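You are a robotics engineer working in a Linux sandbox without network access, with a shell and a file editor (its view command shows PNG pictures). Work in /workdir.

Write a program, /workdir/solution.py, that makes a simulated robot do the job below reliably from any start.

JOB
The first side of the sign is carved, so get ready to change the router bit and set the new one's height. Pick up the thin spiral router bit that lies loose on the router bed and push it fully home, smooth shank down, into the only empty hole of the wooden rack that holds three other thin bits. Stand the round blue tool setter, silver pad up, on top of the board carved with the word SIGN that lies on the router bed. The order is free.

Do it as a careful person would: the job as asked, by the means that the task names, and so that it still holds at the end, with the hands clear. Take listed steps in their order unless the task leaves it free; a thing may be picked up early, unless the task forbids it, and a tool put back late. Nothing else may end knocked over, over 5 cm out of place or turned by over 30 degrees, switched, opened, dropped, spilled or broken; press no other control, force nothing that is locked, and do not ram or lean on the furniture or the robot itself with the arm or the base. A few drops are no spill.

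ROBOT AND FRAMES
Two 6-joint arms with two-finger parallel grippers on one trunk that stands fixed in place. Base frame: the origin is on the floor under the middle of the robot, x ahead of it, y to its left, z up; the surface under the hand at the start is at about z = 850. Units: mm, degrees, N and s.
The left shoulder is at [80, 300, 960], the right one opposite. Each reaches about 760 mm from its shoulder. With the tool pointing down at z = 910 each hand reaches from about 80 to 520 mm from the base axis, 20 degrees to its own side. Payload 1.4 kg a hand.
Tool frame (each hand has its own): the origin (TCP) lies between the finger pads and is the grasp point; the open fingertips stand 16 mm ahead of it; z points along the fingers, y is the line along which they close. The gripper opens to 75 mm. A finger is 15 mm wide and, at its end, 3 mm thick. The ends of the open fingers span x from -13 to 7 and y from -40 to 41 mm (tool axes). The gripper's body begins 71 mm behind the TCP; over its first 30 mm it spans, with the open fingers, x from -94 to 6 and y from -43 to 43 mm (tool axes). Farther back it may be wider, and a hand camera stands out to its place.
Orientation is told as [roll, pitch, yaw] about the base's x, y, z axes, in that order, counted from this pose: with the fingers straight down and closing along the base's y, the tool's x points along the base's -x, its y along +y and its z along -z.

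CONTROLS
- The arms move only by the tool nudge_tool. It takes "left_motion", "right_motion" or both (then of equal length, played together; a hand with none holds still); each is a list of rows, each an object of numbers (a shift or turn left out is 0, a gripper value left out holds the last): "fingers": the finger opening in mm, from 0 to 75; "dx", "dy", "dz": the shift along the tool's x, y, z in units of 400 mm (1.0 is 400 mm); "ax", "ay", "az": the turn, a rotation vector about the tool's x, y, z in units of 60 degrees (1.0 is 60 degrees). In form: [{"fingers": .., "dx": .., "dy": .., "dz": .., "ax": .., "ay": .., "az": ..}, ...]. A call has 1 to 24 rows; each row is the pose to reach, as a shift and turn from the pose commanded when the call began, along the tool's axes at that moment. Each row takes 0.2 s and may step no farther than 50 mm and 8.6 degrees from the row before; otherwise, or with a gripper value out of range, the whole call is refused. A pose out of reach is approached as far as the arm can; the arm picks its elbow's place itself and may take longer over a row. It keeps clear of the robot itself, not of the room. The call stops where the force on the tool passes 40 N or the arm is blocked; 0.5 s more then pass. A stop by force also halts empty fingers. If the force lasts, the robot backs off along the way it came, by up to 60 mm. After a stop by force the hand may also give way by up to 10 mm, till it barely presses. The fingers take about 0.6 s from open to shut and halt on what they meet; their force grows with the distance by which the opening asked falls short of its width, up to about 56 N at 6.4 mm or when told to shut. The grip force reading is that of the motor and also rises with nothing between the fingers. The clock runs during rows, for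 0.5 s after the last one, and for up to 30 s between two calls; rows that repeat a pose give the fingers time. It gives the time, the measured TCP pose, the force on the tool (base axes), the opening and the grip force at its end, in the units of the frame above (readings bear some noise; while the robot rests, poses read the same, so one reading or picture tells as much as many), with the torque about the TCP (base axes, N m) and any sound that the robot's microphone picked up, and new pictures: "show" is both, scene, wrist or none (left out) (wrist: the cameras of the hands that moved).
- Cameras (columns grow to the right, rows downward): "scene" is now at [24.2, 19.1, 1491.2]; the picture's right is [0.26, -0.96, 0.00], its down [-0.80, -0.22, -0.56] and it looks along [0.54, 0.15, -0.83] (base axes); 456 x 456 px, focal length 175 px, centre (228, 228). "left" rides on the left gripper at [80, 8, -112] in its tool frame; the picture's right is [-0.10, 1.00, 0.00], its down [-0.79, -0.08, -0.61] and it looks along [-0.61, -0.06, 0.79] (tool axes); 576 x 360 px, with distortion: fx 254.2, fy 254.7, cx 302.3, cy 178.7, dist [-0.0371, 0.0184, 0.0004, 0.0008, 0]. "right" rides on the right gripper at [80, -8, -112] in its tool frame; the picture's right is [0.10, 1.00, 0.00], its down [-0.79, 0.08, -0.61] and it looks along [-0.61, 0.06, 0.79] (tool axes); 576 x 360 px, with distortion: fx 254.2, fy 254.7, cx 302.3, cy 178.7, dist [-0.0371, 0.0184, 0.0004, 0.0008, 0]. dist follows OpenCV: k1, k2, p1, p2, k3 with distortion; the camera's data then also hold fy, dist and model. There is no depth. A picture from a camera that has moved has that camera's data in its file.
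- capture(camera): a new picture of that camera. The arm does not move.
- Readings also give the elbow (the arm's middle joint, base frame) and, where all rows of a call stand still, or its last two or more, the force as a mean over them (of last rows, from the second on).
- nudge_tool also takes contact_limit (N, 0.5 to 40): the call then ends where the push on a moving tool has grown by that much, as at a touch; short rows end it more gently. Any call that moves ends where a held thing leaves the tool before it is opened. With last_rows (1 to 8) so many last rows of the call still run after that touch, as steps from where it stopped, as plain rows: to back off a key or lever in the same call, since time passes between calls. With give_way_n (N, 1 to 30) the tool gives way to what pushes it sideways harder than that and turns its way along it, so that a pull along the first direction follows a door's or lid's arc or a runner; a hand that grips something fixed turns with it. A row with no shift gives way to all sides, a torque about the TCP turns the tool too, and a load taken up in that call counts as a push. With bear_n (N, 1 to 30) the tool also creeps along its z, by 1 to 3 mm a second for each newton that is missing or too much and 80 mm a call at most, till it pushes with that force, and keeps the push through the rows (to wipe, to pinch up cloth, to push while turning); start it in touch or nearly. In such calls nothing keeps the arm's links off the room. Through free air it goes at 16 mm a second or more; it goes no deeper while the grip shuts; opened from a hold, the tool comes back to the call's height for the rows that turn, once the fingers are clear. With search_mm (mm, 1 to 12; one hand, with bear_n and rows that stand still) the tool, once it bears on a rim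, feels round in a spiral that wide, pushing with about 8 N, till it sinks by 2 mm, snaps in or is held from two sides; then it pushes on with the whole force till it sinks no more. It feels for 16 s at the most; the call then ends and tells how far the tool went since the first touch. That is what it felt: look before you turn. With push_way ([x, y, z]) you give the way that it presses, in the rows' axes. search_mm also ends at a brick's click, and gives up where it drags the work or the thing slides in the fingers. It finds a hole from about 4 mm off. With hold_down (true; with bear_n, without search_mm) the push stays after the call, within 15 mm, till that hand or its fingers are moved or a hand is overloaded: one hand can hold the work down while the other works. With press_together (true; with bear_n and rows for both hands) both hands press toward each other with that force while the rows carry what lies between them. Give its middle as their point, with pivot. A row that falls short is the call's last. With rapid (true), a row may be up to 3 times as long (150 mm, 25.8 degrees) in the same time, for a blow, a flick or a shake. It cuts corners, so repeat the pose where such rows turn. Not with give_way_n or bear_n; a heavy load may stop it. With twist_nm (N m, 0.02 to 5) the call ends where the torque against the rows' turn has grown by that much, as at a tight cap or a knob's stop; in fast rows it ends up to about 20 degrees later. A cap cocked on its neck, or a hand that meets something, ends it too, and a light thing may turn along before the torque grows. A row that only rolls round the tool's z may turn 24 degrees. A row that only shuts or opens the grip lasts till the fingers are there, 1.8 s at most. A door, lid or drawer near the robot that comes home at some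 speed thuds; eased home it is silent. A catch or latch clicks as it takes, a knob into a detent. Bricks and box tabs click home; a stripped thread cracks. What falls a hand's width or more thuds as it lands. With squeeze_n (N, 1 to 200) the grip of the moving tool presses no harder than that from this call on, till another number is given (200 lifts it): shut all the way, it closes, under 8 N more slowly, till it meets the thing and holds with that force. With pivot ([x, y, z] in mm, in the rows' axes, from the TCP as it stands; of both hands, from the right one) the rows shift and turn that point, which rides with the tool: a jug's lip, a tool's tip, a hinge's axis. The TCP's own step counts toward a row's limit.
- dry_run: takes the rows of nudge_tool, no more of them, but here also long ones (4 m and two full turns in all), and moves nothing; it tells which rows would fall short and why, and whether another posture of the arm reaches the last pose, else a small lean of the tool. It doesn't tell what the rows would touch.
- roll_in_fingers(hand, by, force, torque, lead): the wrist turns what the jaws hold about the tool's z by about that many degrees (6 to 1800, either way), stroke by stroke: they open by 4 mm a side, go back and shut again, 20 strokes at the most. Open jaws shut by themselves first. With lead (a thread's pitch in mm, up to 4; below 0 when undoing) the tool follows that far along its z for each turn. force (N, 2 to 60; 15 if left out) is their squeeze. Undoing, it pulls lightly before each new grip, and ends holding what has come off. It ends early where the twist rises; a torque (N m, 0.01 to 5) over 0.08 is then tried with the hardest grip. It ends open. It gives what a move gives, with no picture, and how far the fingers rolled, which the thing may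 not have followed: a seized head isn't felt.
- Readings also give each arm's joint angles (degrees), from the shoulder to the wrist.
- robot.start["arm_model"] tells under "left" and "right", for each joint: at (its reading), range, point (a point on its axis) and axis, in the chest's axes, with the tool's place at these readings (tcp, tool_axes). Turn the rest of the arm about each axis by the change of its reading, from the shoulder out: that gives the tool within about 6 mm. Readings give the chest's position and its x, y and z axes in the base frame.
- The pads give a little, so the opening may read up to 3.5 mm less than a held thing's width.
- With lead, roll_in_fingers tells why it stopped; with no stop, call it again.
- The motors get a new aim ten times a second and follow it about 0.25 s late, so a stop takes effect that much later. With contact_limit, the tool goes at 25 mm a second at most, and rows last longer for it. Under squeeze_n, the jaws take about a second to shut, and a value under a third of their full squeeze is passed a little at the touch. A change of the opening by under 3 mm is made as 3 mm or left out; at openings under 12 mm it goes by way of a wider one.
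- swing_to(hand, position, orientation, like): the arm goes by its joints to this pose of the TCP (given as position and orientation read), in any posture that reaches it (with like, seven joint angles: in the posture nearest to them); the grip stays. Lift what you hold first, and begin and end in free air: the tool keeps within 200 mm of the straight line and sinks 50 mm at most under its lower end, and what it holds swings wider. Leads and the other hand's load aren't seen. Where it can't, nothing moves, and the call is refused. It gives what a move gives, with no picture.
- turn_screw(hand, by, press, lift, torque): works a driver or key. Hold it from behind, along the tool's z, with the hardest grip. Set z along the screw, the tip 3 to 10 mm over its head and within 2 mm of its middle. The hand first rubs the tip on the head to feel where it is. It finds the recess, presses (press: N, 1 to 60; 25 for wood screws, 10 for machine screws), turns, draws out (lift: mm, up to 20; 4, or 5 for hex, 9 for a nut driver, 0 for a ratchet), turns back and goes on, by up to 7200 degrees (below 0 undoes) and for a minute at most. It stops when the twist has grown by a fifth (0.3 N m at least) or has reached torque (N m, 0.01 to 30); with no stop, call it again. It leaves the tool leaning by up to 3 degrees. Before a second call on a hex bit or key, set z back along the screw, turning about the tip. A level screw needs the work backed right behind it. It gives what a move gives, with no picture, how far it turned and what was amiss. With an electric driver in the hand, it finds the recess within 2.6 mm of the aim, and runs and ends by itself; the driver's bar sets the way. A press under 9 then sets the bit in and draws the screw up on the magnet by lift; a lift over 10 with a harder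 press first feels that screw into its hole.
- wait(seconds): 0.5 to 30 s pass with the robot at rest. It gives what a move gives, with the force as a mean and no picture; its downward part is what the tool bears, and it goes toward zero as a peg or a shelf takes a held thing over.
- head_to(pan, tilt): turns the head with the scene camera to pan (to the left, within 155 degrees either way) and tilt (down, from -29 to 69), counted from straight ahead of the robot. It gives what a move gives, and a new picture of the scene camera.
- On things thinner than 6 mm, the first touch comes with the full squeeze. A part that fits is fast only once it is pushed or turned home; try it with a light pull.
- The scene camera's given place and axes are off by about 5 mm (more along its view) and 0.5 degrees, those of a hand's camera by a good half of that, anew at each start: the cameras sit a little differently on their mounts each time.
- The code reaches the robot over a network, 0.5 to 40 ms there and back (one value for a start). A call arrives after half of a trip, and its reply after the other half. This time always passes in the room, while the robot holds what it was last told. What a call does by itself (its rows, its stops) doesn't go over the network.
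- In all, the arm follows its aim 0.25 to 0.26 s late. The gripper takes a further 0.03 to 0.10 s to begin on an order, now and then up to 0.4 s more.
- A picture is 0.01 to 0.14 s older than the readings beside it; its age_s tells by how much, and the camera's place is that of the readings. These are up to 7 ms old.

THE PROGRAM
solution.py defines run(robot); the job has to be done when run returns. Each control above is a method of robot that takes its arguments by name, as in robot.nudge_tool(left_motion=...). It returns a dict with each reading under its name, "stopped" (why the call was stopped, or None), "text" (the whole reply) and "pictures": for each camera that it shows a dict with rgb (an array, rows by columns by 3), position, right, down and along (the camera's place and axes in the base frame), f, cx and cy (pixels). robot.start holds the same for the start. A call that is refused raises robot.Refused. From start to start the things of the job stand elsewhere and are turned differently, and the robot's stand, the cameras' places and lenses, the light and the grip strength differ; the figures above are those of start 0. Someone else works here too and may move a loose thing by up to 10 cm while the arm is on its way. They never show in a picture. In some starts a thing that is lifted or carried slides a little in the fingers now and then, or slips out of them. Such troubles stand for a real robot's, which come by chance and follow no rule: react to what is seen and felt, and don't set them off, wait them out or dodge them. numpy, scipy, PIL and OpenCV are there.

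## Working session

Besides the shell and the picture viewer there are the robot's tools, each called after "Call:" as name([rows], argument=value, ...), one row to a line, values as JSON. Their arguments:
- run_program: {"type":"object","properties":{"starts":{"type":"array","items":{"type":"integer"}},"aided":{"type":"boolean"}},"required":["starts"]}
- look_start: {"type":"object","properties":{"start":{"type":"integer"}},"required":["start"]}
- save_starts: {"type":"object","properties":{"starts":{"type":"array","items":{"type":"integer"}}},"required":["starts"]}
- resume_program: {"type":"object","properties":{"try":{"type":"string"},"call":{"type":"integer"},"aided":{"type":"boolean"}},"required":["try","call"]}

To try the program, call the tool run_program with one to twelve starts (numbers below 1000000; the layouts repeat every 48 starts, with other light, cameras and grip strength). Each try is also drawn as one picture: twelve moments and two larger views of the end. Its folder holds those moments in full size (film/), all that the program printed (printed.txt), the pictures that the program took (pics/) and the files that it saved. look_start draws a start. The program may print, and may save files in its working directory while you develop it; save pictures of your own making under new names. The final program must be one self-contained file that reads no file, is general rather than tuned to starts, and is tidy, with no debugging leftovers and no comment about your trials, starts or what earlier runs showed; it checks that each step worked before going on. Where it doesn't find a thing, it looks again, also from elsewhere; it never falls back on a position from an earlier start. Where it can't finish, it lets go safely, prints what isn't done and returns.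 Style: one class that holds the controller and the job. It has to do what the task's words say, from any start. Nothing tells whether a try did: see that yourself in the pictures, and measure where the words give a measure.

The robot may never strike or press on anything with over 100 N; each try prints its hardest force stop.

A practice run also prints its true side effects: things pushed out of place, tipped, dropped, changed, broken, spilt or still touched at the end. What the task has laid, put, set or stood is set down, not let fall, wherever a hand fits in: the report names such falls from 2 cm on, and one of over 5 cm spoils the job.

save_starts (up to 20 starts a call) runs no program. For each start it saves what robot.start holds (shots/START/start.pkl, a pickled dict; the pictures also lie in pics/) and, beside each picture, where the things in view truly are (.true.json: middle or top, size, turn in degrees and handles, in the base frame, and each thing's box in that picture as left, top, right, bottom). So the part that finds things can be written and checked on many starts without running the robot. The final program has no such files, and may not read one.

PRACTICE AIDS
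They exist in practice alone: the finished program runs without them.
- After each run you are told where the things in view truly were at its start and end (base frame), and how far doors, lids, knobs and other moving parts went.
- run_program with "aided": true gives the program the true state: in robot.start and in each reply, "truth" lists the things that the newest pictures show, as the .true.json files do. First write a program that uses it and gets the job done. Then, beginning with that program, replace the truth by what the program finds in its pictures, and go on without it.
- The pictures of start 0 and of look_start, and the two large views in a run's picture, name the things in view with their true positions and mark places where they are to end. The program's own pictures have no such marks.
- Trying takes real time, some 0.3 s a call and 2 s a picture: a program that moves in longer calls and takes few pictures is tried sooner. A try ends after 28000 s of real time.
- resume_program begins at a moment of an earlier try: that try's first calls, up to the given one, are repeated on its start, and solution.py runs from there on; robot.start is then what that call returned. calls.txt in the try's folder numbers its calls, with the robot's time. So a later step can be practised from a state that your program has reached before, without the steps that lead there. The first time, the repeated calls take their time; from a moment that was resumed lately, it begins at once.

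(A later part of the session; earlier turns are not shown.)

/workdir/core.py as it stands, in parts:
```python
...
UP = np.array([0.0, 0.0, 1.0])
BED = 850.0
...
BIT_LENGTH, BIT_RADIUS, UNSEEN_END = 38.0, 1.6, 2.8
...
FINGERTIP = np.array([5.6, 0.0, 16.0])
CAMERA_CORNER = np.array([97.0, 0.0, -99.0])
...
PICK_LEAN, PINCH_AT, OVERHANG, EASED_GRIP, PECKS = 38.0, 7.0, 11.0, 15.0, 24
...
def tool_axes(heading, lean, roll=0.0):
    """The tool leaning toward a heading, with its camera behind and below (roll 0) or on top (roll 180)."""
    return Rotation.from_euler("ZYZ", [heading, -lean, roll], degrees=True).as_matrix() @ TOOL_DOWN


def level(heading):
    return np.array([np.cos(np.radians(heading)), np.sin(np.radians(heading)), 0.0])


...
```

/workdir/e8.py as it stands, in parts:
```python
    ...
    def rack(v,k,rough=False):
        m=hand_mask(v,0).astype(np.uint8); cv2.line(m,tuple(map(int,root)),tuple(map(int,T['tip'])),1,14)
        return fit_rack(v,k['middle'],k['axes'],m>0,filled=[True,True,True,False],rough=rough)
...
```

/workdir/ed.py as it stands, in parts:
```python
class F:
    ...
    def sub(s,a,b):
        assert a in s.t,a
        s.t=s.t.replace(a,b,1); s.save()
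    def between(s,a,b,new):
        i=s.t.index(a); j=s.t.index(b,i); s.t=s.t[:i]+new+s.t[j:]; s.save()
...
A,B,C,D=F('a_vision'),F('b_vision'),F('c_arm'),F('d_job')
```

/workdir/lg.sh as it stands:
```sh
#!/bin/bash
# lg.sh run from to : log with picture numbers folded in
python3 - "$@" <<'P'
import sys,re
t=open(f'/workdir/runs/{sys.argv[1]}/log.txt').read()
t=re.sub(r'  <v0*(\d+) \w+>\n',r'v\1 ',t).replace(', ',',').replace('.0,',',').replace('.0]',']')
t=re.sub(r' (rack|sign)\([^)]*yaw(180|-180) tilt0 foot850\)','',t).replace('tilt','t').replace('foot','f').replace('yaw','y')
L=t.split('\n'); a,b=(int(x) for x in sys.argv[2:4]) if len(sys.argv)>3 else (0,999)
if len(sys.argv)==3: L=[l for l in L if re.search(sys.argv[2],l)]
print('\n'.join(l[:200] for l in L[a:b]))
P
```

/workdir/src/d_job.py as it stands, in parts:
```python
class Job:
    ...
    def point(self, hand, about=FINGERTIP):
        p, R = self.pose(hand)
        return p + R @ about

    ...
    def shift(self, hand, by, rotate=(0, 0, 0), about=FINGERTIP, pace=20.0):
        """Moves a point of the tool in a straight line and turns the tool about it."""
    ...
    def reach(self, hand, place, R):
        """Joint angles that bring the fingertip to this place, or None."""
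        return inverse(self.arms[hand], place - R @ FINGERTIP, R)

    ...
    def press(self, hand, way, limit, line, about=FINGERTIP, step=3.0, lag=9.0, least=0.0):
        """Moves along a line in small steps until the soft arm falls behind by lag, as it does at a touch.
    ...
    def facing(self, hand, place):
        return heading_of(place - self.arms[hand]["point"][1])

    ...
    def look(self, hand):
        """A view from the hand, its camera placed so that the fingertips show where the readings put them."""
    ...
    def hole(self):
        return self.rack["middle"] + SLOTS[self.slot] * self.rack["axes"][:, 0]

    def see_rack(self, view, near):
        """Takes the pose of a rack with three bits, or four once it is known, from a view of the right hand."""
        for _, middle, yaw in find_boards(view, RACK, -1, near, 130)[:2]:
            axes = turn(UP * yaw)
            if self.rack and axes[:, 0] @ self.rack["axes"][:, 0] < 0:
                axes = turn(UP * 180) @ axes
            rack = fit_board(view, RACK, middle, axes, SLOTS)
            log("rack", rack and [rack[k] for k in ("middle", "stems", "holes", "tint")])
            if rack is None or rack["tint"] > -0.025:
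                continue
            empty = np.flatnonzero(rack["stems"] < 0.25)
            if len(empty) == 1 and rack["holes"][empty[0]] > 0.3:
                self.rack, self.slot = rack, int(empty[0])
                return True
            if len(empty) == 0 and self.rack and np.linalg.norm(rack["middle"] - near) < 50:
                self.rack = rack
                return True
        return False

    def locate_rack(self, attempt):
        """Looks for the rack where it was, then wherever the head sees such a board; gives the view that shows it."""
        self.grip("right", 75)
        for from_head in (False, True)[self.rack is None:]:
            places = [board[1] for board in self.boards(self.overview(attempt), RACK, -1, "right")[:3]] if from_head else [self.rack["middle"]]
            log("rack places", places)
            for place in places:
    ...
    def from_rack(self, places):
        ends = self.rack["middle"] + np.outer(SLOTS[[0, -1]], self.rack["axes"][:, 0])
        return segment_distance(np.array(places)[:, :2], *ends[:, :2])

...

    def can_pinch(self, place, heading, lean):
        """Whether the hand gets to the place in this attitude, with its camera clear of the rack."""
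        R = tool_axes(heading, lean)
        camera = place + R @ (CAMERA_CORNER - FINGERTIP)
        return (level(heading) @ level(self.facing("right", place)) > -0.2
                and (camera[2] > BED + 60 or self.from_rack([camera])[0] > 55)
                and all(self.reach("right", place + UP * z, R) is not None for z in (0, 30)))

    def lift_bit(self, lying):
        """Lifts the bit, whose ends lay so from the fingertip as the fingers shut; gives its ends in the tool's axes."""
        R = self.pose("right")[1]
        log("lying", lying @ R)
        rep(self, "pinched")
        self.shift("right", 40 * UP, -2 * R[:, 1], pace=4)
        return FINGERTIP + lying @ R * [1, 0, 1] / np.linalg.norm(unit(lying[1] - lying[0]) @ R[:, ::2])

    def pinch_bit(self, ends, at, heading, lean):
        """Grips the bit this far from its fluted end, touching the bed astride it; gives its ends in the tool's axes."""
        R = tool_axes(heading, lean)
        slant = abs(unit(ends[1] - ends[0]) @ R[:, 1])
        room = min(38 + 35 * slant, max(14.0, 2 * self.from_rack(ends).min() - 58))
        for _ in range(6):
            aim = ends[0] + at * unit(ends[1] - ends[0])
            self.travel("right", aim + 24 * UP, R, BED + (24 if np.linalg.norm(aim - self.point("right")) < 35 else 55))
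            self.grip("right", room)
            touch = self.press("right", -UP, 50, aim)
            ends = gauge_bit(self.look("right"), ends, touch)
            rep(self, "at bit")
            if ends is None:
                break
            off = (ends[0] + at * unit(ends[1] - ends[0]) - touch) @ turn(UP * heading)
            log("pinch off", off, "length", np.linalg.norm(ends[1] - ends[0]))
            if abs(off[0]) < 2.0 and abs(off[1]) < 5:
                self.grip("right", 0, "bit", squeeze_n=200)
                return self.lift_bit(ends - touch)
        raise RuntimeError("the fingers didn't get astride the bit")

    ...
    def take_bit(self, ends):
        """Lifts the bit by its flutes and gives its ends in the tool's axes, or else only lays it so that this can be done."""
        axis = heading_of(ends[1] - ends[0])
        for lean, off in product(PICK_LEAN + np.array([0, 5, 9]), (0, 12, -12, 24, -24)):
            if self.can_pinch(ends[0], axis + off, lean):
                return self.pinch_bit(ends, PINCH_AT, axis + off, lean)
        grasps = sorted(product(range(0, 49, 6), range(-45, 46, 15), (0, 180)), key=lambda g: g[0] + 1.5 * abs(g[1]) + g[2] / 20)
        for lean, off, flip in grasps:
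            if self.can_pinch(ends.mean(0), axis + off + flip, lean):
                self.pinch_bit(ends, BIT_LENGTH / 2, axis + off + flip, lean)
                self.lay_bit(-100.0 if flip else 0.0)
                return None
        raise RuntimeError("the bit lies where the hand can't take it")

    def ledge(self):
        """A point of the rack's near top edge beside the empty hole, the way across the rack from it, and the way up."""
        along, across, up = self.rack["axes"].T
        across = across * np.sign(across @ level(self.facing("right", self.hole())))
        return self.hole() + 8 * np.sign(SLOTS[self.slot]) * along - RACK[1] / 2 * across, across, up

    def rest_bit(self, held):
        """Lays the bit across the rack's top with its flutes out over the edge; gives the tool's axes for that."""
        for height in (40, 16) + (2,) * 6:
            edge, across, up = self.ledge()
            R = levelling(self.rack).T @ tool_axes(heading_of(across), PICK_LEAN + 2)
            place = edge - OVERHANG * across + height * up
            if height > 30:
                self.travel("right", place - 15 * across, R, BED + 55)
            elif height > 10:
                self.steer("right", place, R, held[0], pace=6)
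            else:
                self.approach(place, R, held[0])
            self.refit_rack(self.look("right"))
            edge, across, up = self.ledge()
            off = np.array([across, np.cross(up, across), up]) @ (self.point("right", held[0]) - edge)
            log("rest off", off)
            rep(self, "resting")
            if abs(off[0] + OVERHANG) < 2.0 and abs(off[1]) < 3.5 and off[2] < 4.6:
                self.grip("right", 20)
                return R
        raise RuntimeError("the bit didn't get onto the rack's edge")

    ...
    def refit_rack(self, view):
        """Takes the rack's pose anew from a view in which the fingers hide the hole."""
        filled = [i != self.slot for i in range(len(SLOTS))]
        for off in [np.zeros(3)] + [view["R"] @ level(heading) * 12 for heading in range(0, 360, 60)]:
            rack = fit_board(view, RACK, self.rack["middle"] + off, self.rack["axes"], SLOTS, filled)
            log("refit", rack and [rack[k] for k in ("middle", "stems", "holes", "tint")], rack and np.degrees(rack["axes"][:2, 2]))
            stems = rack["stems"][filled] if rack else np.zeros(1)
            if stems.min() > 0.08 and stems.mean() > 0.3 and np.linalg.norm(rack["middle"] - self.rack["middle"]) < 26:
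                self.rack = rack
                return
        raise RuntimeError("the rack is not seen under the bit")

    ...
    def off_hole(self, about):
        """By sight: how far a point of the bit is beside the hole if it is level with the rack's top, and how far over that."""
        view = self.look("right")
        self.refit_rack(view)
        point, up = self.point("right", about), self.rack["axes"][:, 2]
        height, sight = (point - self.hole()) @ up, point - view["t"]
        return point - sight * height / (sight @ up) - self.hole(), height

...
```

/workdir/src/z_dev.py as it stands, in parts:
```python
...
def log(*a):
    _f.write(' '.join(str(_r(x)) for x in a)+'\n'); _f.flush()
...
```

```bash
cd /workdir && cat src/b_vision.py src/c_arm.py src/z_dev.py src/only_bit.py mk.sh
```

```text
def find_wedge(view, guess, top, left, right):
    """How well a finger's dark wedge matches near this pixel, and the pixel of its tip.

    top is half the width of the tip, and left and right are the slopes of its sides."""
    v, u = np.mgrid[-8:(27 if left == right else 13), -20:21]
    wedge = ndtr((top + left * v + u) / 0.9) * ndtr((top + right * v - u) / 0.9) * ndtr(v / 0.9)
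    u0, v0 = np.round(guess).astype(int) - [20 + 16, 8 + 16]
    light = view["rgb"][v0:v0 + len(v) + 32, u0:u0 + 73, 0]
    match = cv2.matchTemplate(np.ascontiguousarray(light), -wedge.astype(np.float32), cv2.TM_CCOEFF_NORMED)
    _, score, _, at = cv2.minMaxLoc(cv2.resize(match, None, fx=5, fy=5, interpolation=cv2.INTER_CUBIC))
    return score, (np.array(at) - 2) / 5 + [u0 + 20, v0 + 8]


def range_fingertips(view, tips):
    """How well the open fingers' tips are seen near these places, and how far their middle is from the camera."""
    left, right = project(view, tips)
    scores, pixels = zip(find_wedge(view, left, 2.2, 0.78, 0.22), find_wedge(view, right, 2.2, 0.22, 0.78))
    sights = rays(view, pixels)
    depths = np.linalg.lstsq((sights * [[-1], [1]]).T, tips[1] - tips[0], rcond=None)[0]
    return min(scores), np.linalg.norm(depths @ sights) / 2


def hand_mask(shape, tip, slope, opening):
    """The part of a hand camera's picture that the gripper covers; slope is that of the line along which it closes."""
    w = opening
    finger = np.array([[0.88 * w - 4, -3], [0.93 * w + 6, -3], [1.05 * w + 15, 24], [1.6 * w + 74, 96], [1.8 * w + 86, 122],
                       [1.8 * w + 86, 260], [0.8 * w - 4, 260]])
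    body = np.array([[-125, 116], [125, 116], [190, 160], [190, 260], [-190, 260], [-190, 160]], float)
    mask = np.zeros(shape, np.uint8)
    for part, rise in ((finger, 0.9 * w * slope), (finger * [-1, 1], -0.9 * w * slope), (body, 0)):
        cv2.fillPoly(mask, [np.round(part + tip + [0, rise]).astype(np.int32)], 1)
    return mask > 0


def find_front_edge(view, z, centre, half):
    """Where the bed's light top meets its darker front face: a point of that edge and the heading across it."""
    layers = np.dstack([np.log(view["rgb"][..., 0] + view["rgb"][..., 1] + 10), view["wood"] & ~view["hidden"]])
    step = max(1.0, half / 80)
    best = (0.15, None)
    for yaw in np.arange(-15, 15.1, 1.0):
        top, grid = plan(view, layers, z, centre, half, step, yaw)
        good = cv2.erode((top[..., 1] > 0.99).astype(np.uint8), np.ones((1, 7)))[:, 2:-2]
        rise = np.clip(top[:, 4:, 0] - top[:, :-4, 0], -0.2, 1.0) * good
        score = blur(rise.sum(0)[None] / np.maximum(good.sum(0), 0.4 * len(top)), 1.0)[0]
        i = int(np.argmax(score))
        if score[i] > best[0]:
            best = (score[i], (grid[len(grid) // 2, i + 2], float(yaw)))
    return best[1]


def blueness(view):
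    soft = blur(view["rgb"], 0.8)
    return (soft[..., 2] - soft[..., 0]) / (soft[..., 2] + soft[..., 0] + 10)


def find_blue_spots(view, centre, half):
    """Places on the bed with something bluish of about the setter's size and wood round it, the bluest first."""
    top, grid = plan(view, np.dstack([blueness(view), view["wood"]]), BED + 12, centre, half, 4.0)
    radius = 4.0 * np.hypot(*np.mgrid[-14:15, -14:15])
    mean = lambda part: cv2.filter2D(top, -1, part / part.sum())
    inside, round_it = mean(radius < 22), mean((radius > 42) & (radius < 56))
    score = (inside[..., 0] + 0.25) * np.clip(2 * round_it[..., 1] - 0.6, 0, 1) * (inside[..., 1] < 0.3)
    peaks = (score == cv2.dilate(score, np.ones((15, 15)))) & (score > 0.03)
    return list(grid[peaks][np.argsort(-score[peaks])] - 12 * UP)


def fit_setter(view, foot):
    """Fits the setter's outline to where the wood's colour ends: its foot, and the share of the outline that fits."""
    shape = np.array([level(a) * radius + UP * z for a in range(0, 360, 6) for radius, z in SETTER_RINGS])
    layers = np.dstack([blur(view["rgb"][..., 0] - view["rgb"][..., 2], 0.7), view["hidden"]]).astype(np.float32)
    for span in (14, 7, 4, 3):
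        rim = shape[cv2.convexHull(project(view, foot + shape).astype(np.float32), returnPoints=False)[:, 0]]
        uv = project(view, foot + rim)
        along = np.roll(uv, -1, 0) - np.roll(uv, 1, 0)
        out = along[:, ::-1] * [1, -1] / np.linalg.norm(along, axis=1)[:, None]
        steps = np.arange(-span - 1, span + 1.1, 0.25)
        cuts = cv2.remap(layers, (uv[:, None] + out[:, None] * steps[:, None]).astype(np.float32), None, cv2.INTER_LINEAR)
        rise = (cuts[:, 8:, 0] - cuts[:, :-8, 0]) * (cuts[:, 8:, 1] == 0)
        clear = rise.max(1) > max(5.0, 0.4 * np.median(rise.max(1)))
        if clear.sum() < 20:
            return foot, 0.0
        edge = uv + out * steps[4 + rise.argmax(1), None]
        misfit = lambda p: np.r_[((project(view, p + rim) - edge) * out).sum(1)[clear], 0.1 * (p[2] - BED)]
        foot = least_squares(misfit, foot, loss="cauchy", f_scale=span / 4).x
    return foot, float((np.abs(misfit(foot)[:-1]) < 1.2).sum() / len(rim))


def find_setter(view):
    """The middle of the foot of a blue disc of the setter's shape with its grey pad up, or None."""
    blue = blueness(view)
    bluish = cv2.morphologyEx(((blue > -0.03) & ~view["hidden"]).astype(np.uint8), cv2.MORPH_CLOSE, np.ones((5, 5)))
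    count, labels, stats, _ = cv2.connectedComponentsWithStats(cv2.morphologyEx(bluish, cv2.MORPH_OPEN, np.ones((3, 3))))
    best = (0.55, None)
    for i in range(1, count):
        middle = stats[i, :2] + stats[i, 2:4] / 2
        guess = on_level(view, middle, BED + 9) - 9 * UP
        size = stats[i, 2:4].max() / (2 * SETTER_RINGS[0, 0] * view["K"][0, 0] / np.linalg.norm(guess - view["t"]))
        if stats[i, 4] < 100 or not 0.55 < size < 1.8:
            continue
        tint = np.percentile(blue[labels == i], 80)
        foot, fit = fit_setter(view, guess) if tint > 0.06 else (None, 0.0)
        if fit > best[0] and abs(foot[2] - BED) < 45:
            pad = project(view, foot + SETTER_RINGS[-1, 1] * UP + [8 * level(a) for a in range(0, 360, 30)])
            if np.median(cv2.remap(blue, pad[None].astype(np.float32), None, cv2.INTER_LINEAR)) < tint - 0.05:
                best = (fit, foot)
    return best[1]


def steel(view, size):
    """Like darkness, but also high where a thin thing glints."""
    chroma = blur(view["rgb"][..., 0] - view["rgb"][..., 2], 0.6)
    shape = cv2.getStructuringElement(cv2.MORPH_ELLIPSE, (size, size))
    ground = blur(cv2.morphologyEx(blur(chroma, 1.0), cv2.MORPH_CLOSE, shape), 1.0)
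    return np.maximum(darkness(view, size), 0.9 - chroma / np.maximum(ground, 10))


def find_bits(view, z):
    """Thin steel rods of the bit's size that lie alone on the level z, the clearest first: (one end, other end)."""
    mark = blur(steel(view, 15), 0.7)
    count, labels, stats, _ = cv2.connectedComponentsWithStats(((mark > 0.2) & ~view["hidden"]).astype(np.uint8))
    found = []
    for i in range(1, count):
        if not 20 <= stats[i, 4] <= 1200:
            continue
        blob = (labels == i).astype(np.uint8)
        strength = np.percentile(mark[blob > 0], 85)
        pixels = np.argwhere((blob > 0) & (mark > 0.5 * strength))[:, ::-1]
        rim = cv2.dilate(blob, np.ones((11, 11))) > cv2.dilate(blob, np.ones((7, 7)))
        bed = rim & view["wood"] & ~view["hidden"]
        if len(pixels) < 15 or blob[[1, -2]].any() or blob[:, [1, -2]].any() or bed.sum() < 0.7 * rim.sum():
            continue
        if abs(view["hue"][bed].mean() - np.median(view["hue"][view["wood"]])) > 0.032:
            continue
        middle = pixels.mean(0)
        axes = np.linalg.svd(pixels - middle, full_matrices=False)[2]
        along, width = (pixels - middle) @ axes[0], 3.5 * ((pixels - middle) @ axes[1]).std()
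        sight = unit(rays(view, middle))
        expected = 2 * BIT_RADIUS * view["K"][0, 0] * max(-sight[2], 0.05) / (view["t"][2] - z)
        trim = 0.5 * expected * np.hypot(*sight[:2]) * abs(axes[0, 1]) - 0.3
        ends = on_level(view, middle + np.outer([along.min() + trim, along.max() - trim], axes[0]), z + BIT_RADIUS)
        length = np.linalg.norm(ends[1] - ends[0])
        clear = strength * np.exp(-((length - BIT_LENGTH) * -sight[2] / 11) ** 2)
        if clear > 0.25 and 24 < length < 58 and width < 1.25 * expected + 2.2 and expected > 1.8 and sight[2] < -0.2:
            found.append((clear, ends))
    return [ends for _, ends in sorted(found, key=lambda f: -f[0])]


def flutes_first(view, ends, length=BIT_LENGTH):
    """Above zero if the bit between these ends ripples at the flutes' pitch toward the first, else below zero."""
    a, b = project(view, ends)
    along, ripple = np.arange(0, 14.1, 0.25), []
    across = np.arange(-5, 5.1, 0.5)[:, None, None] * unit(b - a)[::-1] * [1, -1]
    trend = np.vander(along, 3)
    waves = np.hanning(len(along) + 16)[8:-8, None] * np.exp(2j * np.pi * along[:, None] / FLUTE_PITCHES)
    for start in (1.5, length - 15.5):
        uv = project(view, ends[0] + np.outer(start + along, ends[1] - ends[0]) / length) + across
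        strip = cv2.remap(view["rgb"], uv.astype(np.float32), None, cv2.INTER_CUBIC)
        matt = strip[..., 0] - np.maximum(strip[..., 2] - np.median(strip[[0, -1], :, 2]), 0)
        ripple.append(np.linalg.norm((matt - matt @ trend @ np.linalg.pinv(trend)) @ waves))
    return float(np.log(ripple[0] / ripple[1]))


def trace_rod(view, a, b, spread, slant):
    """Finds a dark rod that lies about on the line from pixel a to pixel b: the pixels of its two ends, or None."""
    layers = blur(view["rgb"] @ np.float32([[1, 1], [1, 0], [0, -1]]), 0.7)
    way, steps = unit(b - a), np.arange(0, np.linalg.norm(b - a), 0.5)
    side = np.array([-way[1], way[0]])
    best = (2.0, None)
    for offset, slope in product(np.arange(-spread, spread + 0.1), np.arange(-slant, slant + 0.01, 0.03)):
        line = a + np.outer(steps, way) + np.outer(offset + slope * (steps - steps.mean()), side)
        cuts = (line + np.array([-6, 0, 6])[:, None, None] * side).astype(np.float32)
        left, rod, right = cv2.remap(layers, cuts, None, cv2.INTER_LINEAR)
        ridge = ([1.0, 0.9] - 2 * rod / np.maximum(left + right, [40, 20])).max(1)
        total = np.cumsum(np.minimum(ridge, 0.35) + 0.1 * ridge - 0.25)
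        gain = total - np.minimum.accumulate(total)
        end = int(np.argmax(gain))
        if gain[end] > best[0]:
            best = (gain[end], line[[np.argmin(total[:end + 1]), end]])
    return best[1]


def fit_end(view, end, toward, radius):
    """The pixel of the middle of a steel rod's end, to a part of a pixel, from where its outline about ends."""
    back = unit(toward - end)
    guess = end + radius * back
    uv = np.round(guess) + np.mgrid[-12:13, -12:13].reshape(2, -1).T
    uv = uv[segment_distance(uv, guess - back, guess + 5 * back) < radius + 3.5]
    pixels = view["rgb"][uv[:, 1].astype(int), uv[:, 0].astype(int)]
    chroma = (pixels[:, 0] - pixels[:, 2]) / np.percentile(pixels[:, 0] - pixels[:, 2], 80)
    ramp = (uv - guess) / 10

    def misfit(x):
        away = segment_distance(uv, guess + x[:2], guess + x[:2] + 20 * back + x[2] * back[::-1] * [1, -1])
        rod = ndtr((radius - away) / abs(x[3])) - ndtr((-radius - away) / abs(x[3]))
        return np.r_[explain([np.ones(len(uv)), ramp[:, 0], ramp[:, 1], rod], chroma)[0], [0.02, 0.02, 0.05, 0.2] * (x - [0, 0, 0, 1])]

    return guess + least_squares(lambda y: misfit(y - 100), [100, 100, 100, 101.0], diff_step=2e-4, max_nfev=30).x[:2] - 100


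def gauge_bit(view, ends, touch):
    """The ends of the bit that lies about here, with the fingertips on the bed astride it, or None.

    The camera looks along the bit at a low angle, so the bit's length tells how the camera is truly pitched."""
    ends = np.column_stack([ends[:, :2], [touch[2]] * 2])
    a, b = project(view, ends)
    pixels = trace_rod(view, a - 12 * unit(b - a), b + 12 * unit(b - a), 22, 0.27)
    if pixels is None or not 0.65 < np.linalg.norm(pixels[1] - pixels[0]) / (np.linalg.norm(b - a) + 5) < 1.35:
        return None
    radii = BIT_RADIUS * view["K"][0, 0] / ((ends - view["t"]) @ view["R"][:, 2])
    pixels = [fit_end(view, pixels[0], pixels[1], radii[0]), fit_end(view, pixels[1], pixels[0], radii[1])]
    side, best = unit(np.cross(touch - view["t"], UP)), (np.inf, None)
    for pitch in np.arange(-10, 10.01, 0.1):
        tipped = turn(side * pitch)
        found = on_level(dict(view, R=tipped @ view["R"], t=touch + tipped @ (view["t"] - touch)), pixels, touch[2] + BIT_RADIUS)
        miss = np.hypot((np.linalg.norm(found[1] - found[0]) - BIT_LENGTH) / 2, pitch / 5)
        if miss < best[0]:
            best = (miss, touch + (found - touch) @ tipped)
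    return best[1] if best[0] < 3 else None


def find_resting_bit(view, edge, across, up):
    """The ends of the bit that lies across a board from this point of its top's edge, told from its far end, or None."""
    edge = edge + BIT_RADIUS * up
    a, b = project(view, [edge + 3 * across, edge + BIT_LENGTH * across])
    pixels = trace_rod(view, a, b, 8, 0.27)
    if pixels is None:
        return None
    radius = BIT_RADIUS * view["K"][0, 0] / ((edge + 25 * across - view["t"]) @ view["R"][:, 2])
    sight = rays(view, fit_end(view, pixels[1], pixels[1] + a - b, radius))
    end = view["t"] + sight * ((edge - view["t"]) @ up) / (sight @ up) + UNSEEN_END * across
    return np.array([end - BIT_LENGTH * across, end]) if 17 < (end - edge) @ across < 38 else None


def tool_axes(heading, lean, roll=0.0):
    """The tool leaning toward a heading, with its camera behind and below (roll 0) or on top (roll 180)."""
    return Rotation.from_euler("ZYZ", [heading, -lean, roll], degrees=True).as_matrix() @ TOOL_DOWN


def level(heading):
    return np.array([np.cos(np.radians(heading)), np.sin(np.radians(heading)), 0.0])


def heading_of(v):
    return float(np.degrees(np.arctan2(v[1], v[0])))


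def lean_of(held):
    """The lean of the tool at which a rod with these ends, in the tool's axes, lies level."""
    return float(np.degrees(np.arctan2(held[1, 2] - held[0, 2], held[0, 0] - held[1, 0])))


def arm_model(start, hand):
    m, chest = start["arm_model"][hand], np.array(start["chest position"], float)
    pick = lambda key: np.array(m[key], float)[JOINTS]
    return dict(at=pick("at"), low=pick("range")[:, 0] + JOINT_MARGIN, high=pick("range")[:, 1] - JOINT_MARGIN.clip(0, 5),
                point=pick("point") + chest, axis=np.array([unit(a) for a in pick("axis")]), tcp=np.array(m["tcp"]) + chest,
                R=Rotation.from_matrix(np.array(m["tool_axes"]).T).as_matrix())


def forward(arm, q):
    """Place and axes of the tool at these joint angles, and its Jacobian."""
    R, t, points, axes = np.eye(3), np.zeros(3), [], []
    for point, axis, r in zip(arm["point"], arm["axis"], turn(arm["axis"] * (q - arm["at"])[:, None])):
        points.append(R @ point + t)
        axes.append(R @ axis)
        t, R = t + R @ (point - r @ point), R @ r
    p = R @ arm["tcp"] + t
    return p, R @ arm["R"], np.vstack([np.cross(axes, p - np.array(points)).T, 200 * np.array(axes).T])


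def inverse(arm, p, R, q=None):
    """Joint angles that bring the tool to this pose, or None."""
    q = np.array(arm["at"] if q is None else q, float)
    for _ in range(40):
        at, axes, J = forward(arm, q)
        error = np.r_[p - at, 200 * np.radians(turn_of(R @ axes.T))]
        if np.linalg.norm(error) < 0.2:
            return q
        step = np.degrees(np.linalg.solve(J.T @ J + 100 * np.eye(6), J.T @ error))
        q = np.clip(q + step * min(1, 25 / np.abs(step).max()), arm["low"], arm["high"])
    return None


import pickle, builtins
_f=open('log.txt','w'); _n=[0]
np.set_printoptions(precision=1,suppress=True,linewidth=220,legacy='1.25')
def _r(a):
    if isinstance(a,float): return round(float(a),3)
    if isinstance(a,(list,tuple)): return [_r(x) for x in a]
    if isinstance(a,np.ndarray): return np.round(a,2 if np.abs(a).max(initial=0)<30 else 1).tolist()
    return a
def log(*a):
    _f.write(' '.join(str(_r(x)) for x in a)+'\n'); _f.flush()
_T={}
def _truth(o):
    for t in o.get('truth') or []: _T[t['name']]=t
def rep(c,tag,h='right'):
    o=c.now; _truth(o); s=''
    for n in (('spiral router bit','bit rack') if h=='right' else ('tool setter','carved sign')):
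        t=_T.get(n)
        if t: s+=f" {n.split()[-1]}({','.join(str(int(x)) for x in t['centre'])} yaw{t['yaw']:.0f} tilt{t['tilt']} foot{t['foot_top_z'][0]:.0f})"
    log(f" [{o['time']:.0f}s]",tag,'ft',c.point(h),o[h+'_orientation'],'w',o[h+'_grip_width'],s)
def keep(c,cam,view):
    _n[0]+=1; _truth(c.now)
    v={k:(x.astype(np.uint8) if k=='rgb' else x) for k,x in view.items() if k not in('hue','wood','hidden')}
    pickle.dump(dict(view=v,cam=cam,truth=dict(_T),now={k:x for k,x in c.now.items() if k not in('pictures','truth','arm_model')}),open(f'v{_n[0]:03}.pkl','wb'))
    log(f'  <v{_n[0]:03} {cam}>')
Job.stand_setter=lambda self,attempt:None

_p=Job.persist
Job.persist=lambda self,step,hand,attempts:_p(self,step,hand,min(attempts,3))
#!/bin/bash
cat src/a_vision.py src/b_vision.py src/c_arm.py > core.py
if [ "$1" = final ]; then cat core.py src/d_job.py | grep -vE '^\s*(log|rep|keep)\(' > solution.py
else cat core.py src/d_job.py src/z_dev.py $1 > solution.py; fi
python3 -c "import ast;ast.parse(open('solution.py').read())"
```

```bash
cd /workdir && ./lg.sh 037_start19 0 90 | cut -c1-260
```

```text
v1 rack places [[468.9,-318.8,870],[669.1,76.4,870],[669.7,-15.4,870]]
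range 0.993 141.494
v2 rack [[495.4,-324.2,871.2],[0.48,0.65,0.69,-0.05],[0.8,0.75,0.74,0.77],-0.052]
v3 search None [[473.5,-187.5,851.6]]
v4 close look [[468.1,-179.1,851.6,507.1,-175.7,851.6]]
flutes 1.478
   press 3.0 [3.1,0.6,2,2.7,3.5,2.8,2.6,0.2,0.2,0.5]
v5  [43s] at bit ft [476,-178.5,864] [0.3,-39.9,4.5] w 38.0  bit(517,-251,851 y-69 t90 f849)
TROUBLE the fingers didn't get astride the bit
 [43s] trouble ft [476,-178.5,864] [0.3,-39.9,4.5] w 38.0  bit(517,-251,851 y-69 t90 f849)
rack places [[495.4,-324.2,871.2]]
range 0.946 141.509
v6 rack [[497.2,-326.6,873],[0.47,0.58,0.67,-0.02],[0.78,0.75,0.76,0.77],-0.051]
search None [[539,-250.3,851.6]]
v7 close look [[529.1,-270.7,851.6,567.4,-253.5,851.6]]
flutes 1.386
   press 3.0 [3.6,1.7,3.9,2.6,3,3.7,3.6,1.8,0.3,0.3,0.2]
v8  [70s] at bit ft [536.2,-267.8,863.6] [-0.8,-39.7,25] w 17.9  bit(517,-251,851 y-69 t90 f849)
pinch off [13.19,-10.77,3.06] length 38.597
   press 3.0 [0.1,0.6,2.8,1.9,1.2,3,2.8,4.4,2.2,3,2,0.4,0.3,0.2]
v9  [86s] at bit ft [552.6,-272.1,863] [-0.1,-38.2,24.2] w 17.9  bit(517,-251,851 y-69 t90 f849)
TROUBLE the fingers didn't get astride the bit
 [86s] trouble ft [552.6,-272.1,863] [-0.1,-38.2,24.2] w 17.9  bit(517,-251,851 y-69 t90 f849)
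rack places [[497.2,-326.6,873]]
range 0.958 141.125
v10 rack [[495.6,-328.5,873.6],[0.52,0.64,0.67,-0.07],[0.81,0.76,0.75,0.84],-0.057]
search None [[532,-255.8,851.6]]
v11 close look [[523.5,-265.1,851.6,561.3,-247.8,851.6]]
flutes 2.034
   press 3.0 [3.7,2.1,2.8,2.3,4.1,0.8,3.2,3,0.4,0.1,0.3]
v12  [113s] at bit ft [530.2,-261.9,863.5] [-0.7,-39.6,25.4] w 17.9  bit(517,-251,851 y-69 t90 f849)
pinch off [28.81,-13.06,1.06] length 37.961
   press 3.0 [0.3,0.8,3.5,2.4,4.2,2.4,2.3,2.1,3.2,2.8,0.2,0.2,0.3]
v13  [128s] at bit ft [562.4,-261.5,863.1] [0.1,-38.2,24.7] w 17.9  bit(517,-251,851 y-69 t90 f849)
pinch off [8.94,-11.43,1.67] length 38.03
   press 3.0 [0.2,1.1,4.1,2.2,1.7,3.8,1.5,3.2,4.2,1.6,2,0.2,0.3,0.4]
v14  [144s] at bit ft [575.6,-267.4,863.1] [-0.6,-38.6,24.9] w 17.9  bit(517,-251,851 y-69 t90 f849)
pinch off [8.26,-11.29,1.73] length 38.164
   press 3.0 [1,5.1,4.6,-0,1,1.7,5.2,1.8,1.5,3.6,2,0.3,0.2,0.4,0.2]
v15  [161s] at bit ft [588.6,-274.1,863.2] [-0.5,-38.9,25.1] w 17.9  bit(517,-251,851 y-69 t90 f849)
pinch off [9.24,-10.64,1.81] length 38.177
   press 3.0 [-0.1,4.9,2.3,3.3,2.9,0.2,2.2,2.7,2.7,1.6,0.6,0.3,0.3,0.2]
v16  [177s] at bit ft [602.1,-279.8,863.5] [-0.5,-38.8,24.9] w 17.9  bit(517,-251,851 y-69 t90 f849)
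TROUBLE the fingers didn't get astride the bit
 [177s] trouble ft [602.1,-279.8,863.5] [-0.5,-38.8,24.9] w 17.9  bit(517,-251,851 y-69 t90 f849)
```

```bash
cd /workdir && python3 sv.py 037_start19 3 1 - 7 8 9 11 12 13 14 15 16 && cat sv.py tv.py | head -60
```

```text
"""sv.py run cols scale x0,y0,x1,y1|- n n n : show kept views"""
import sys,pickle,cv2,numpy as np
d=sys.argv[1]; cols=int(sys.argv[2]); s=float(sys.argv[3]); box=sys.argv[4]; ims=[]
for n in sys.argv[5:]:
    dd=d
    if ':' in n: dd,n=n.split(':')
    im=pickle.load(open(f'runs/{dd}/v{int(n):03}.pkl','rb'))['view']['rgb'][...,::-1]
    if box!='-': x0,y0,x1,y1=map(int,box.split(',')); im=im[y0:y1,x0:x1]
    ims.append(cv2.resize(im,None,fx=s,fy=s,interpolation=cv2.INTER_CUBIC if s>1 else cv2.INTER_AREA))
H=max(i.shape[0] for i in ims)+2;W=max(i.shape[1] for i in ims)+2
M=np.zeros(((len(ims)+cols-1)//cols*H,cols*W,3),np.uint8)
for k,i in enumerate(ims): M[k//cols*H:k//cols*H+i.shape[0],k%cols*W:k%cols*W+i.shape[1]]=i
cv2.imwrite('v/a.png',(255*(M/255.)**.75).astype(np.uint8))
from core import *
import pickle,glob
np.set_printoptions(precision=1,suppress=True,linewidth=200)
def load(d,n):
    r=pickle.load(open(f'runs/{d}/v{n:03}.pkl' if n is not None else d,'rb')); w=r['view']; K=w['K']
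    v=make_view(dict(rgb=w['rgb'],f=K[0,0],fy=K[1,1],cx=K[0,2],cy=K[1,2],right=w['R'][:,0],down=w['R'][:,1],along=w['R'][:,2],position=w['t']))
    h=r['cam']; v['cam']=h; v['now']=r['now']; v['T']=r['truth']
    if h!='scene':
        v['fingertip']=w['fingertip']; v['hidden']=hand_mask(v['hue'].shape,w['fingertip'],.1 if h=='right' else -.1,r['now'][h+'_grip_width'])
        v['Rt']=Rotation.from_euler("xyz", r['now'][h + "_orientation"], degrees=True).as_matrix() @ TOOL_DOWN; v['ft']=np.array(r['now'][h+'_position'])+v['Rt']@FINGERTIP
    return v
```

View /workdir/v/a.png

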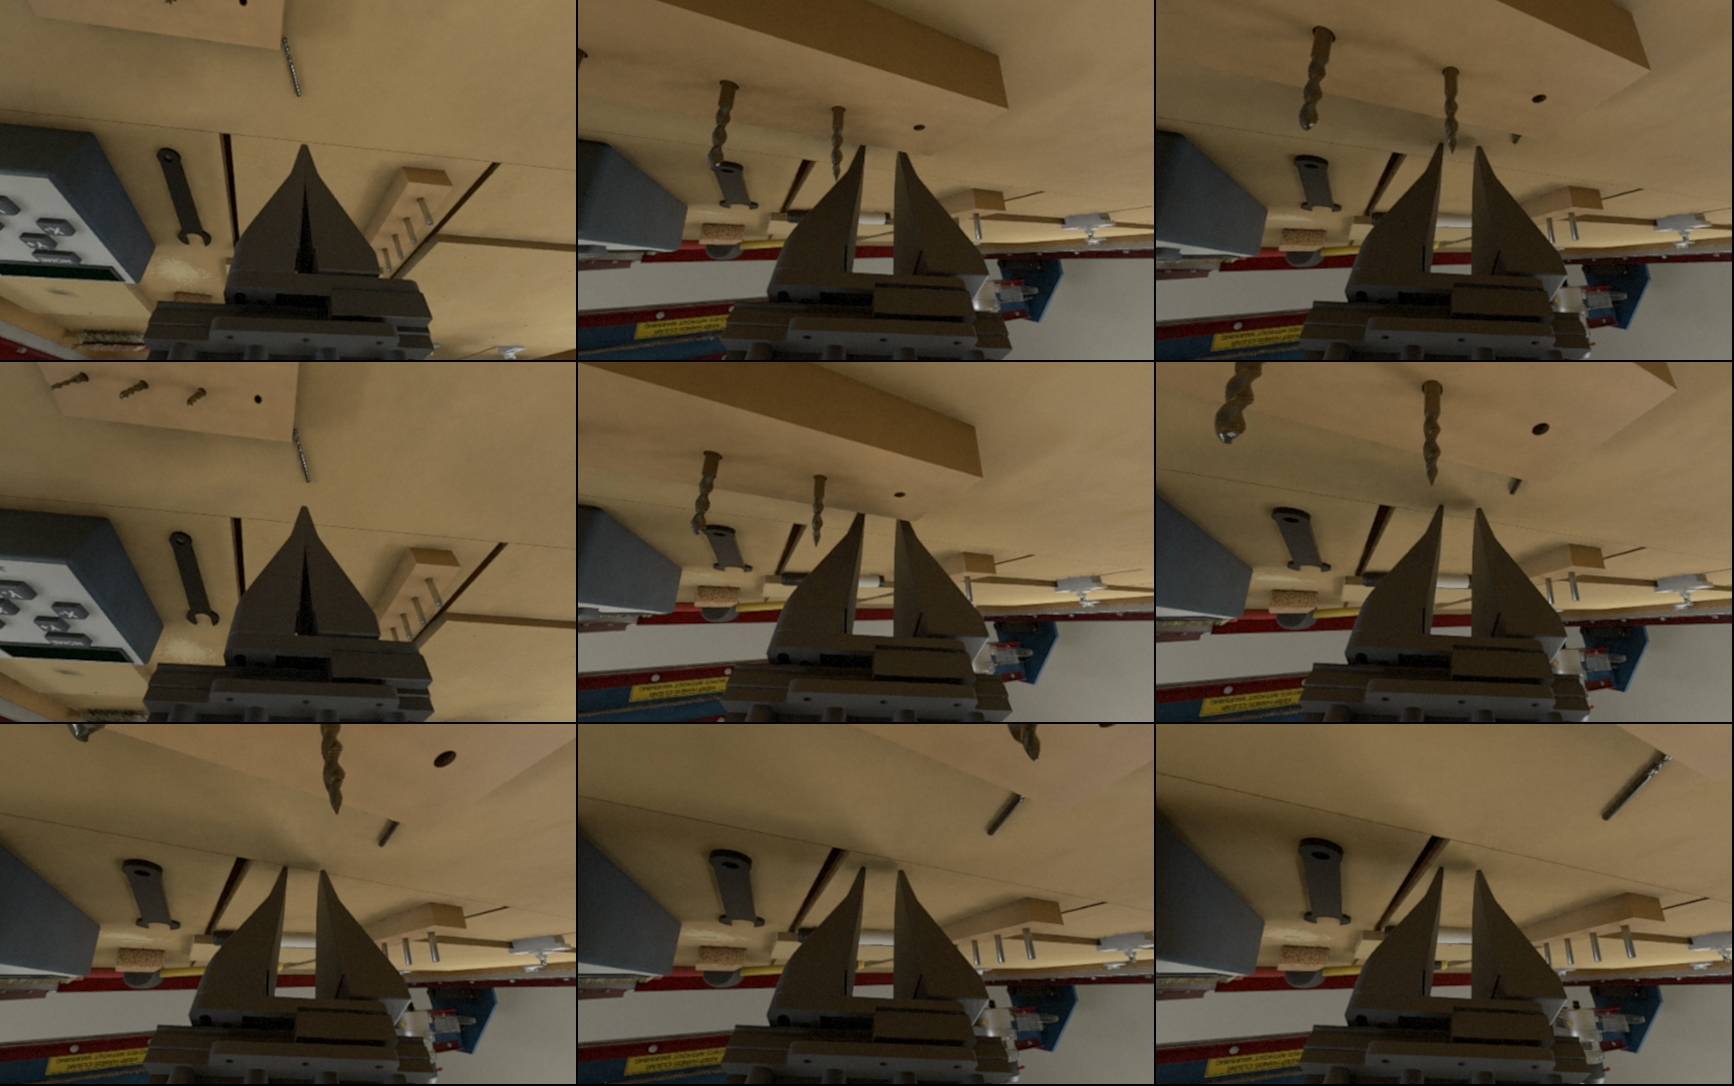

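```bash
cd /workdir && ./lg.sh 033_start3 0 60 | grep -B6 -A3 -m1 TROUBLE | cut -c1-330; echo; ./lg.sh 036_start19 0 80 | grep -B6 -A3 -m2 'TROUBLE.*stopped' | cut -c1-330; cat lg.sh sm.py; ls runs/036_start19 | head; grep -n -i "stop" runs/036_start19/calls.txt | head -5
```

```text
refit [[432.5,-320.9,862.4],[0.48,0.67,0.69,-0.7],[0.64,0.73,0.76,0.36],-0.02] [3.48,-0.12]
refit [[432.5,-320.9,862.3],[0.48,0.67,0.69,-0.69],[0.64,0.73,0.76,0.35],-0.02] [3.48,-0.12]
refit [[432.5,-320.9,862.3],[0.48,0.67,0.69,-0.69],[0.64,0.73,0.76,0.35],-0.02] [3.47,-0.11]
refit [[432.5,-320.9,862.4],[0.48,0.67,0.69,-0.69],[0.64,0.73,0.76,0.35],-0.02] [3.48,-0.12]
refit [[413.6,-321.6,854],[0.02,0.02,0.01,0.02],[0.02,0.01,0.01,-0.03],-0.024] [0.2,-3.24]
refit [[413.7,-321.6,853.9],[0.02,0.02,0.01,0.02],[0.02,0.01,0.02,-0.03],-0.024] [0.17,-3.2]
TROUBLE the rack is not seen under the bit
 [76s] trouble ft [409.1,-272.3,864] [-0.4,-36.8,0.7] w 1.4  bit(420,-271,872 y89 t92 f869)
   press 3.0 [2.6,4.6,3.5,3.7,4,2.3,1.8,5.4,2,2.4,3,2.9,3.2,3.4,2.6,3.8,2.2,3.3,2.6,3.4,2.9,2.8,-0.3,-0.4,0.1,0.2]
 [116s] laid ft [324.8,-222.2,873.8] [0.3,-37.9,17.7] w 15.8  bit(342,-215,851 y107 t90 f849)

#!/bin/bash
# lg.sh run from to : log with picture numbers folded in
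python3 - "$@" <<'P'
import sys,re
t=open(f'/workdir/runs/{sys.argv[1]}/log.txt').read()
t=re.sub(r'  <v0*(\d+) \w+>\n',r'v\1 ',t).replace(', ',',').replace('.0,',',').replace('.0]',']')
t=re.sub(r' (rack|sign)\([^)]*yaw(180|-180) tilt0 foot850\)','',t).replace('tilt','t').replace('foot','f').replace('yaw','y')
L=t.split('\n'); a,b=(int(x) for x in sys.argv[2:4]) if len(sys.argv)>3 else (0,999)
if len(sys.argv)==3: L=[l for l in L if re.search(sys.argv[2],l)]
print('\n'.join(l[:200] for l in L[a:b]))
P
"""sm.py RUNPREFIX : summary of the bit part"""
import sys,re,glob,numpy as np
for d in sorted(glob.glob(f'runs/{sys.argv[1]}*'),key=lambda p:int(p.split('start')[1])):
    L=open(d+'/log.txt').read().split('\n'); out=[]; n=0
    def tr(l):
        m=re.search(r'bit\((-?\d+),(-?\d+),(\d+) yaw(-?\d+) tilt(\d+)',l); r=re.search(r'rack\((-?\d+),(-?\d+),\d+ yaw(-?\d+)',l)
        return [int(x) for x in m.groups()],[int(x) for x in r.groups()]
    fl=lambda l:[float(x) for x in re.findall(r'-?\d+\.?\d*',l)]
    for i,l in enumerate(L):
        if l.startswith('pinch off'): out.append('p')
        if l.startswith('rest off') and fl(l)[2]<8:
            b,r=tr(L[i+1]); out.append('rest %.1f/%d h%.1f/%d'%(-fl(l)[0],r[0]-20-b[0]+19,fl(l)[2],b[2]-870))
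        if l.startswith('overhang'):
            b,r=tr(L[i-1]); f=fl(l); out.append('oh %.1f/%d tail %.1f,%.1f'%(f[0],r[0]-20-b[0]+19,f[1],f[3]))
        if l.startswith('slid'): out.append('slid %.1f,%.1f'%(fl(l)[0],fl(l)[2]))
        if l.startswith('peck'): n+=1; last=l
        if 'landed' in l and fl(l)[2]<-3:
            a=fl(last.split('aim')[1])+[0,0]; f=fl(l); out.append('IN#%d at %.1f,%.1f h%.1f'%(n,a[0]+f[0]-a[5],a[1]+f[1]-a[6],a[4])); n=0
        if l.startswith('depth'): out.append('d%.1f (%.1f,%.1f)'%tuple(fl(l)[:3]))
        if l.startswith('TROUBLE'): out.append('!!'+l[8:]+(' #%d'%n if n else '')); n=0
        if l.startswith('height'): out.append(l)
        if 'end ft' in l: b,r=tr(l); out.append(f'{l.split()[0]} {b} {r}')
    print(d[5:],' | '.join(out))
calls.txt
film
film.png
log.txt
pics
printed.txt
solution.py
v001.pkl
v002.pkl
v003.pkl
```

```bash
cd /workdir && for r in 033_start3 036_start19; do ./lg.sh $r 0 999 | grep -B5 -A2 -m1 'TROUBLE.*stopped' | cut -c1-230; echo; done; grep -l "arm stopped" runs/*/log.txt; grep -h "arm stopped" runs/03*/log.txt | cut -c1-300
```

```text
v21  [258s] at bit ft [325.4,-225.8,841.8] [-0.1,-38.4,17.8] w 37.8  bit(338,-217,851 y108 t90 f849)
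pinch off [4.29,1.32,1.24] length 37.705
   press 3.0 [4.5,2.5,3.2,2.3,3.8,3.4,2.6,2.7,2.8,2.3,0.2,0.1,0.2]
v22  [274s] at bit ft [330.2,-223.2,842.5] [-0.1,-38.9,17.9] w 37.8  bit(338,-217,851 y108 t90 f849)
pinch off [-0.3,0.62,1.62] length 37.87
TROUBLE the right arm stopped: stopped in row 1 (right hand): the force on the tool passed its limit at 44 N (the readings are from after the stop); the commanded pose is now the measured one
 [275s] trouble ft [334.1,-223.1,842.9] [-0.4,-39.8,18.2] w 8.3  bit(340,-217,851 y110 t90 f849)
rack places [[427.4,-320,869.8]]

v86  [1346s] at bit ft [408.3,-211.2,864.5] [-0.1,-39.2,16.4] w 37.8  bit(409,-214,851 y101 t90 f849) rack(522,-330,860 y165 t0 f850)
pinch off [-9.78,2.48,1.28] length 38.247
   press 3.0 [-0,2.5,2.9,1,2,1.6,1.9,3,3.6,3,3.9,2.3,1.2,0.2,0.3]
v87  [1363s] at bit ft [398.5,-211.5,865] [-0.1,-39.9,16.2] w 37.8  bit(409,-214,851 y101 t90 f849) rack(522,-330,860 y165 t0 f850)
pinch off [-0.33,1.35,1.59] length 38.148
TROUBLE the right arm stopped: stopped in row 1 (right hand): the force on the tool passed its limit at 42 N (the readings are from after the stop); the commanded pose is now the measured one
 [1364s] trouble ft [405.2,-220.7,866.8] [-2.7,-40.9,16.3] w 4.0  bit(414,-221,852 y121 t90 f849) rack(522,-330,860 y165 t0 f850)
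TROUBLE the bit is not in the fingers

runs/020_start0/log.txt
runs/020_start3/log.txt
runs/023_start3/log.txt
runs/024_start3/log.txt
runs/026_start3/log.txt
runs/028_start34/log.txt
runs/029_start1/log.txt
runs/029_start9/log.txt
runs/030_start10/log.txt
runs/030_start12/log.txt
runs/030_start13/log.txt
runs/030_start6/log.txt
runs/033_start3/log.txt
runs/036_start19/log.txt
TROUBLE the left arm stopped: stopped in row 9 (left hand): the held thing left the tool; the commanded pose is now the measured one
TROUBLE the left arm stopped: stopped in row 5 (left hand): the held thing left the tool; the commanded pose is now the measured one
TROUBLE the right arm stopped: stopped in row 2 (right hand): the held thing left the tool; the commanded pose is now the measured one
TROUBLE the left arm stopped: stopped in row 3 (left hand): the held thing left the tool; the commanded pose is now the measured one
TROUBLE the left arm stopped: stopped in row 1 (left hand): the held thing left the tool; the commanded pose is now the measured one
TROUBLE the right arm stopped: stopped in row 2 (right hand): the held thing left the tool; the commanded pose is now the measured one
TROUBLE the right arm stopped: stopped in row 1 (right hand): the force on the tool passed its limit at 44 N (the readings are from after the stop); the commanded pose is now the measured one
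TROUBLE the right arm stopped: stopped in row 1 (right hand): the force on the tool passed its limit at 42 N (the readings are from after the stop); the commanded pose is now the measured one
```

```bash
cd /workdir && cat ed.py && cat > /tmp/e.py <<'E'
from ed import *
D.between('    def can_pinch(', '    def lift_bit(', '''    def can_pinch(self, place, heading, lean):
        """Whether the hand gets to the place in this attitude, with its camera clear of the rack."""
        R = tool_axes(heading, lean)
        camera = place + R @ (CAMERA_CORNER - FINGERTIP)
        return (level(heading) @ level(self.facing("right", place)) > -0.2
                and (camera[2] > BED + 60 or self.from_rack([camera])[0] > 55)
                and all(self.reach("right", place + UP * z, R) is not None for z in (0, 30)))

    def free_sight(self, ends, heading, lean):
        """How far the camera's lines of sight to these ends pass by the rack and its bits, with the hand between them."""
        eye = ends.mean(0) + tool_axes(heading, lean) @ (CAMERA_CORNER - FINGERTIP)
        lines = np.concatenate([np.linspace(end, eye, 40) for end in ends])
        return (self.from_rack(lines) - np.interp(lines[:, 2] - BED, [20, 24, 44, 54], [27, 8, 8, -50])).min()

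''')
D.sub('''    def pinch_bit(self, ends, at, heading, lean):
        """Grips the bit this far from its fluted end, touching the bed astride it; gives its ends in the tool's axes."""''',
'''    def pinch_bit(self, ends, at, slack, heading, lean):
        """Grips the bit this far from its fluted end, touching the bed astride it; gives its ends in the tool's axes."""''')
D.sub('''            touch = self.press("right", -UP, 50, aim)
            ends = gauge_bit''','''            self.press("right", -UP, 50, aim)
            self.shift("right", 6 * UP, pace=3)
            touch = self.point("right")
            ends = gauge_bit''')
D.sub('if abs(off[0]) < 2.0 and abs(off[1]) < 5:','if abs(off[0]) < slack and abs(off[1]) < 5:')
D.sub('''            if self.can_pinch(ends[0], axis + off, lean):
                return self.pinch_bit(ends, PINCH_AT, axis + off, lean)
        grasps = sorted(product(range(0, 49, 6), range(-45, 46, 15), (0, 180)), key=lambda g: g[0] + 1.5 * abs(g[1]) + g[2] / 20)
        for lean, off, flip in grasps:
            if self.can_pinch(ends.mean(0), axis + off + flip, lean):
                self.pinch_bit(ends, BIT_LENGTH / 2, axis + off + flip, lean)
''','''            if self.can_pinch(ends[0], axis + off, lean) and self.free_sight(ends, axis + off, lean) > 10:
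                return self.pinch_bit(ends, PINCH_AT, 2.0, axis + off, lean)
        cost = lambda lean, off, flip: lean + 1.5 * abs(off) + flip / 20 - 3 * min(10, self.free_sight(ends, axis + off + flip, lean))
        for lean, off, flip in sorted(product(range(0, 49, 6), range(-45, 46, 15), (0, 180)), key=lambda grasp: cost(*grasp)):
            if self.can_pinch(ends.mean(0), axis + off + flip, lean):
                log("plain grasp", lean, off, flip)
                self.pinch_bit(ends, BIT_LENGTH / 2, 6.0, axis + off + flip, lean)
''')
# refit_rack: tell instead of raising
D.sub('''        """Takes the rack's pose anew from a view in which the fingers hide the hole."""''','''        """Takes the rack's pose anew from a close view in which the fingers may hide the hole; tells whether it is seen."""''')
D.sub('''                self.rack = rack
                return
        raise RuntimeError("the rack is not seen under the bit")
''','''                self.rack = rack
                return True
        return False

    def watch_rack(self):
        view = self.look("right")
        if not self.refit_rack(view):
            raise RuntimeError("the rack is not seen under the bit")
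        return view
''')
D.sub('''            self.refit_rack(self.look("right"))
            edge, across, up = self.ledge()
            off =''','''            self.watch_rack()
            edge, across, up = self.ledge()
            off =''')
D.sub('''            self.refit_rack(self.look("right"))
            axes =''','''            self.watch_rack()
            axes =''')
D.sub('''        view = self.look("right")
        self.refit_rack(view)
        point, up''','''        view = self.watch_rack()
        point, up''')
E
python3 /tmp/e.py 2>&1 || (cp /tmp/e.py e_tmp.py && python3 e_tmp.py); ./mk.sh src/only_bit.py; grep -n "refit_rack\|watch_rack" src/d_job.py
```

```text
class F:
    def __init__(s,n): s.n='/workdir/src/'+n+'.py'; s.t=open(s.n).read()
    def sub(s,a,b):
        assert a in s.t,a
        s.t=s.t.replace(a,b,1); s.save()
    def between(s,a,b,new):
        i=s.t.index(a); j=s.t.index(b,i); s.t=s.t[:i]+new+s.t[j:]; s.save()
    def save(s): open(s.n,'w').write(s.t)
A,B,C,D=F('a_vision'),F('b_vision'),F('c_arm'),F('d_job')
483:            self.watch_rack()
507:            self.refit_rack(view)
540:    def refit_rack(self, view):
552:    def watch_rack(self):
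554:        if not self.refit_rack(view):
570:            self.watch_rack()
604:        view = self.watch_rack()
```

```bash
cd /workdir && ./mk.sh && python3 -c "import solution" && rm -f log.txt
```

```text
(no output)
```

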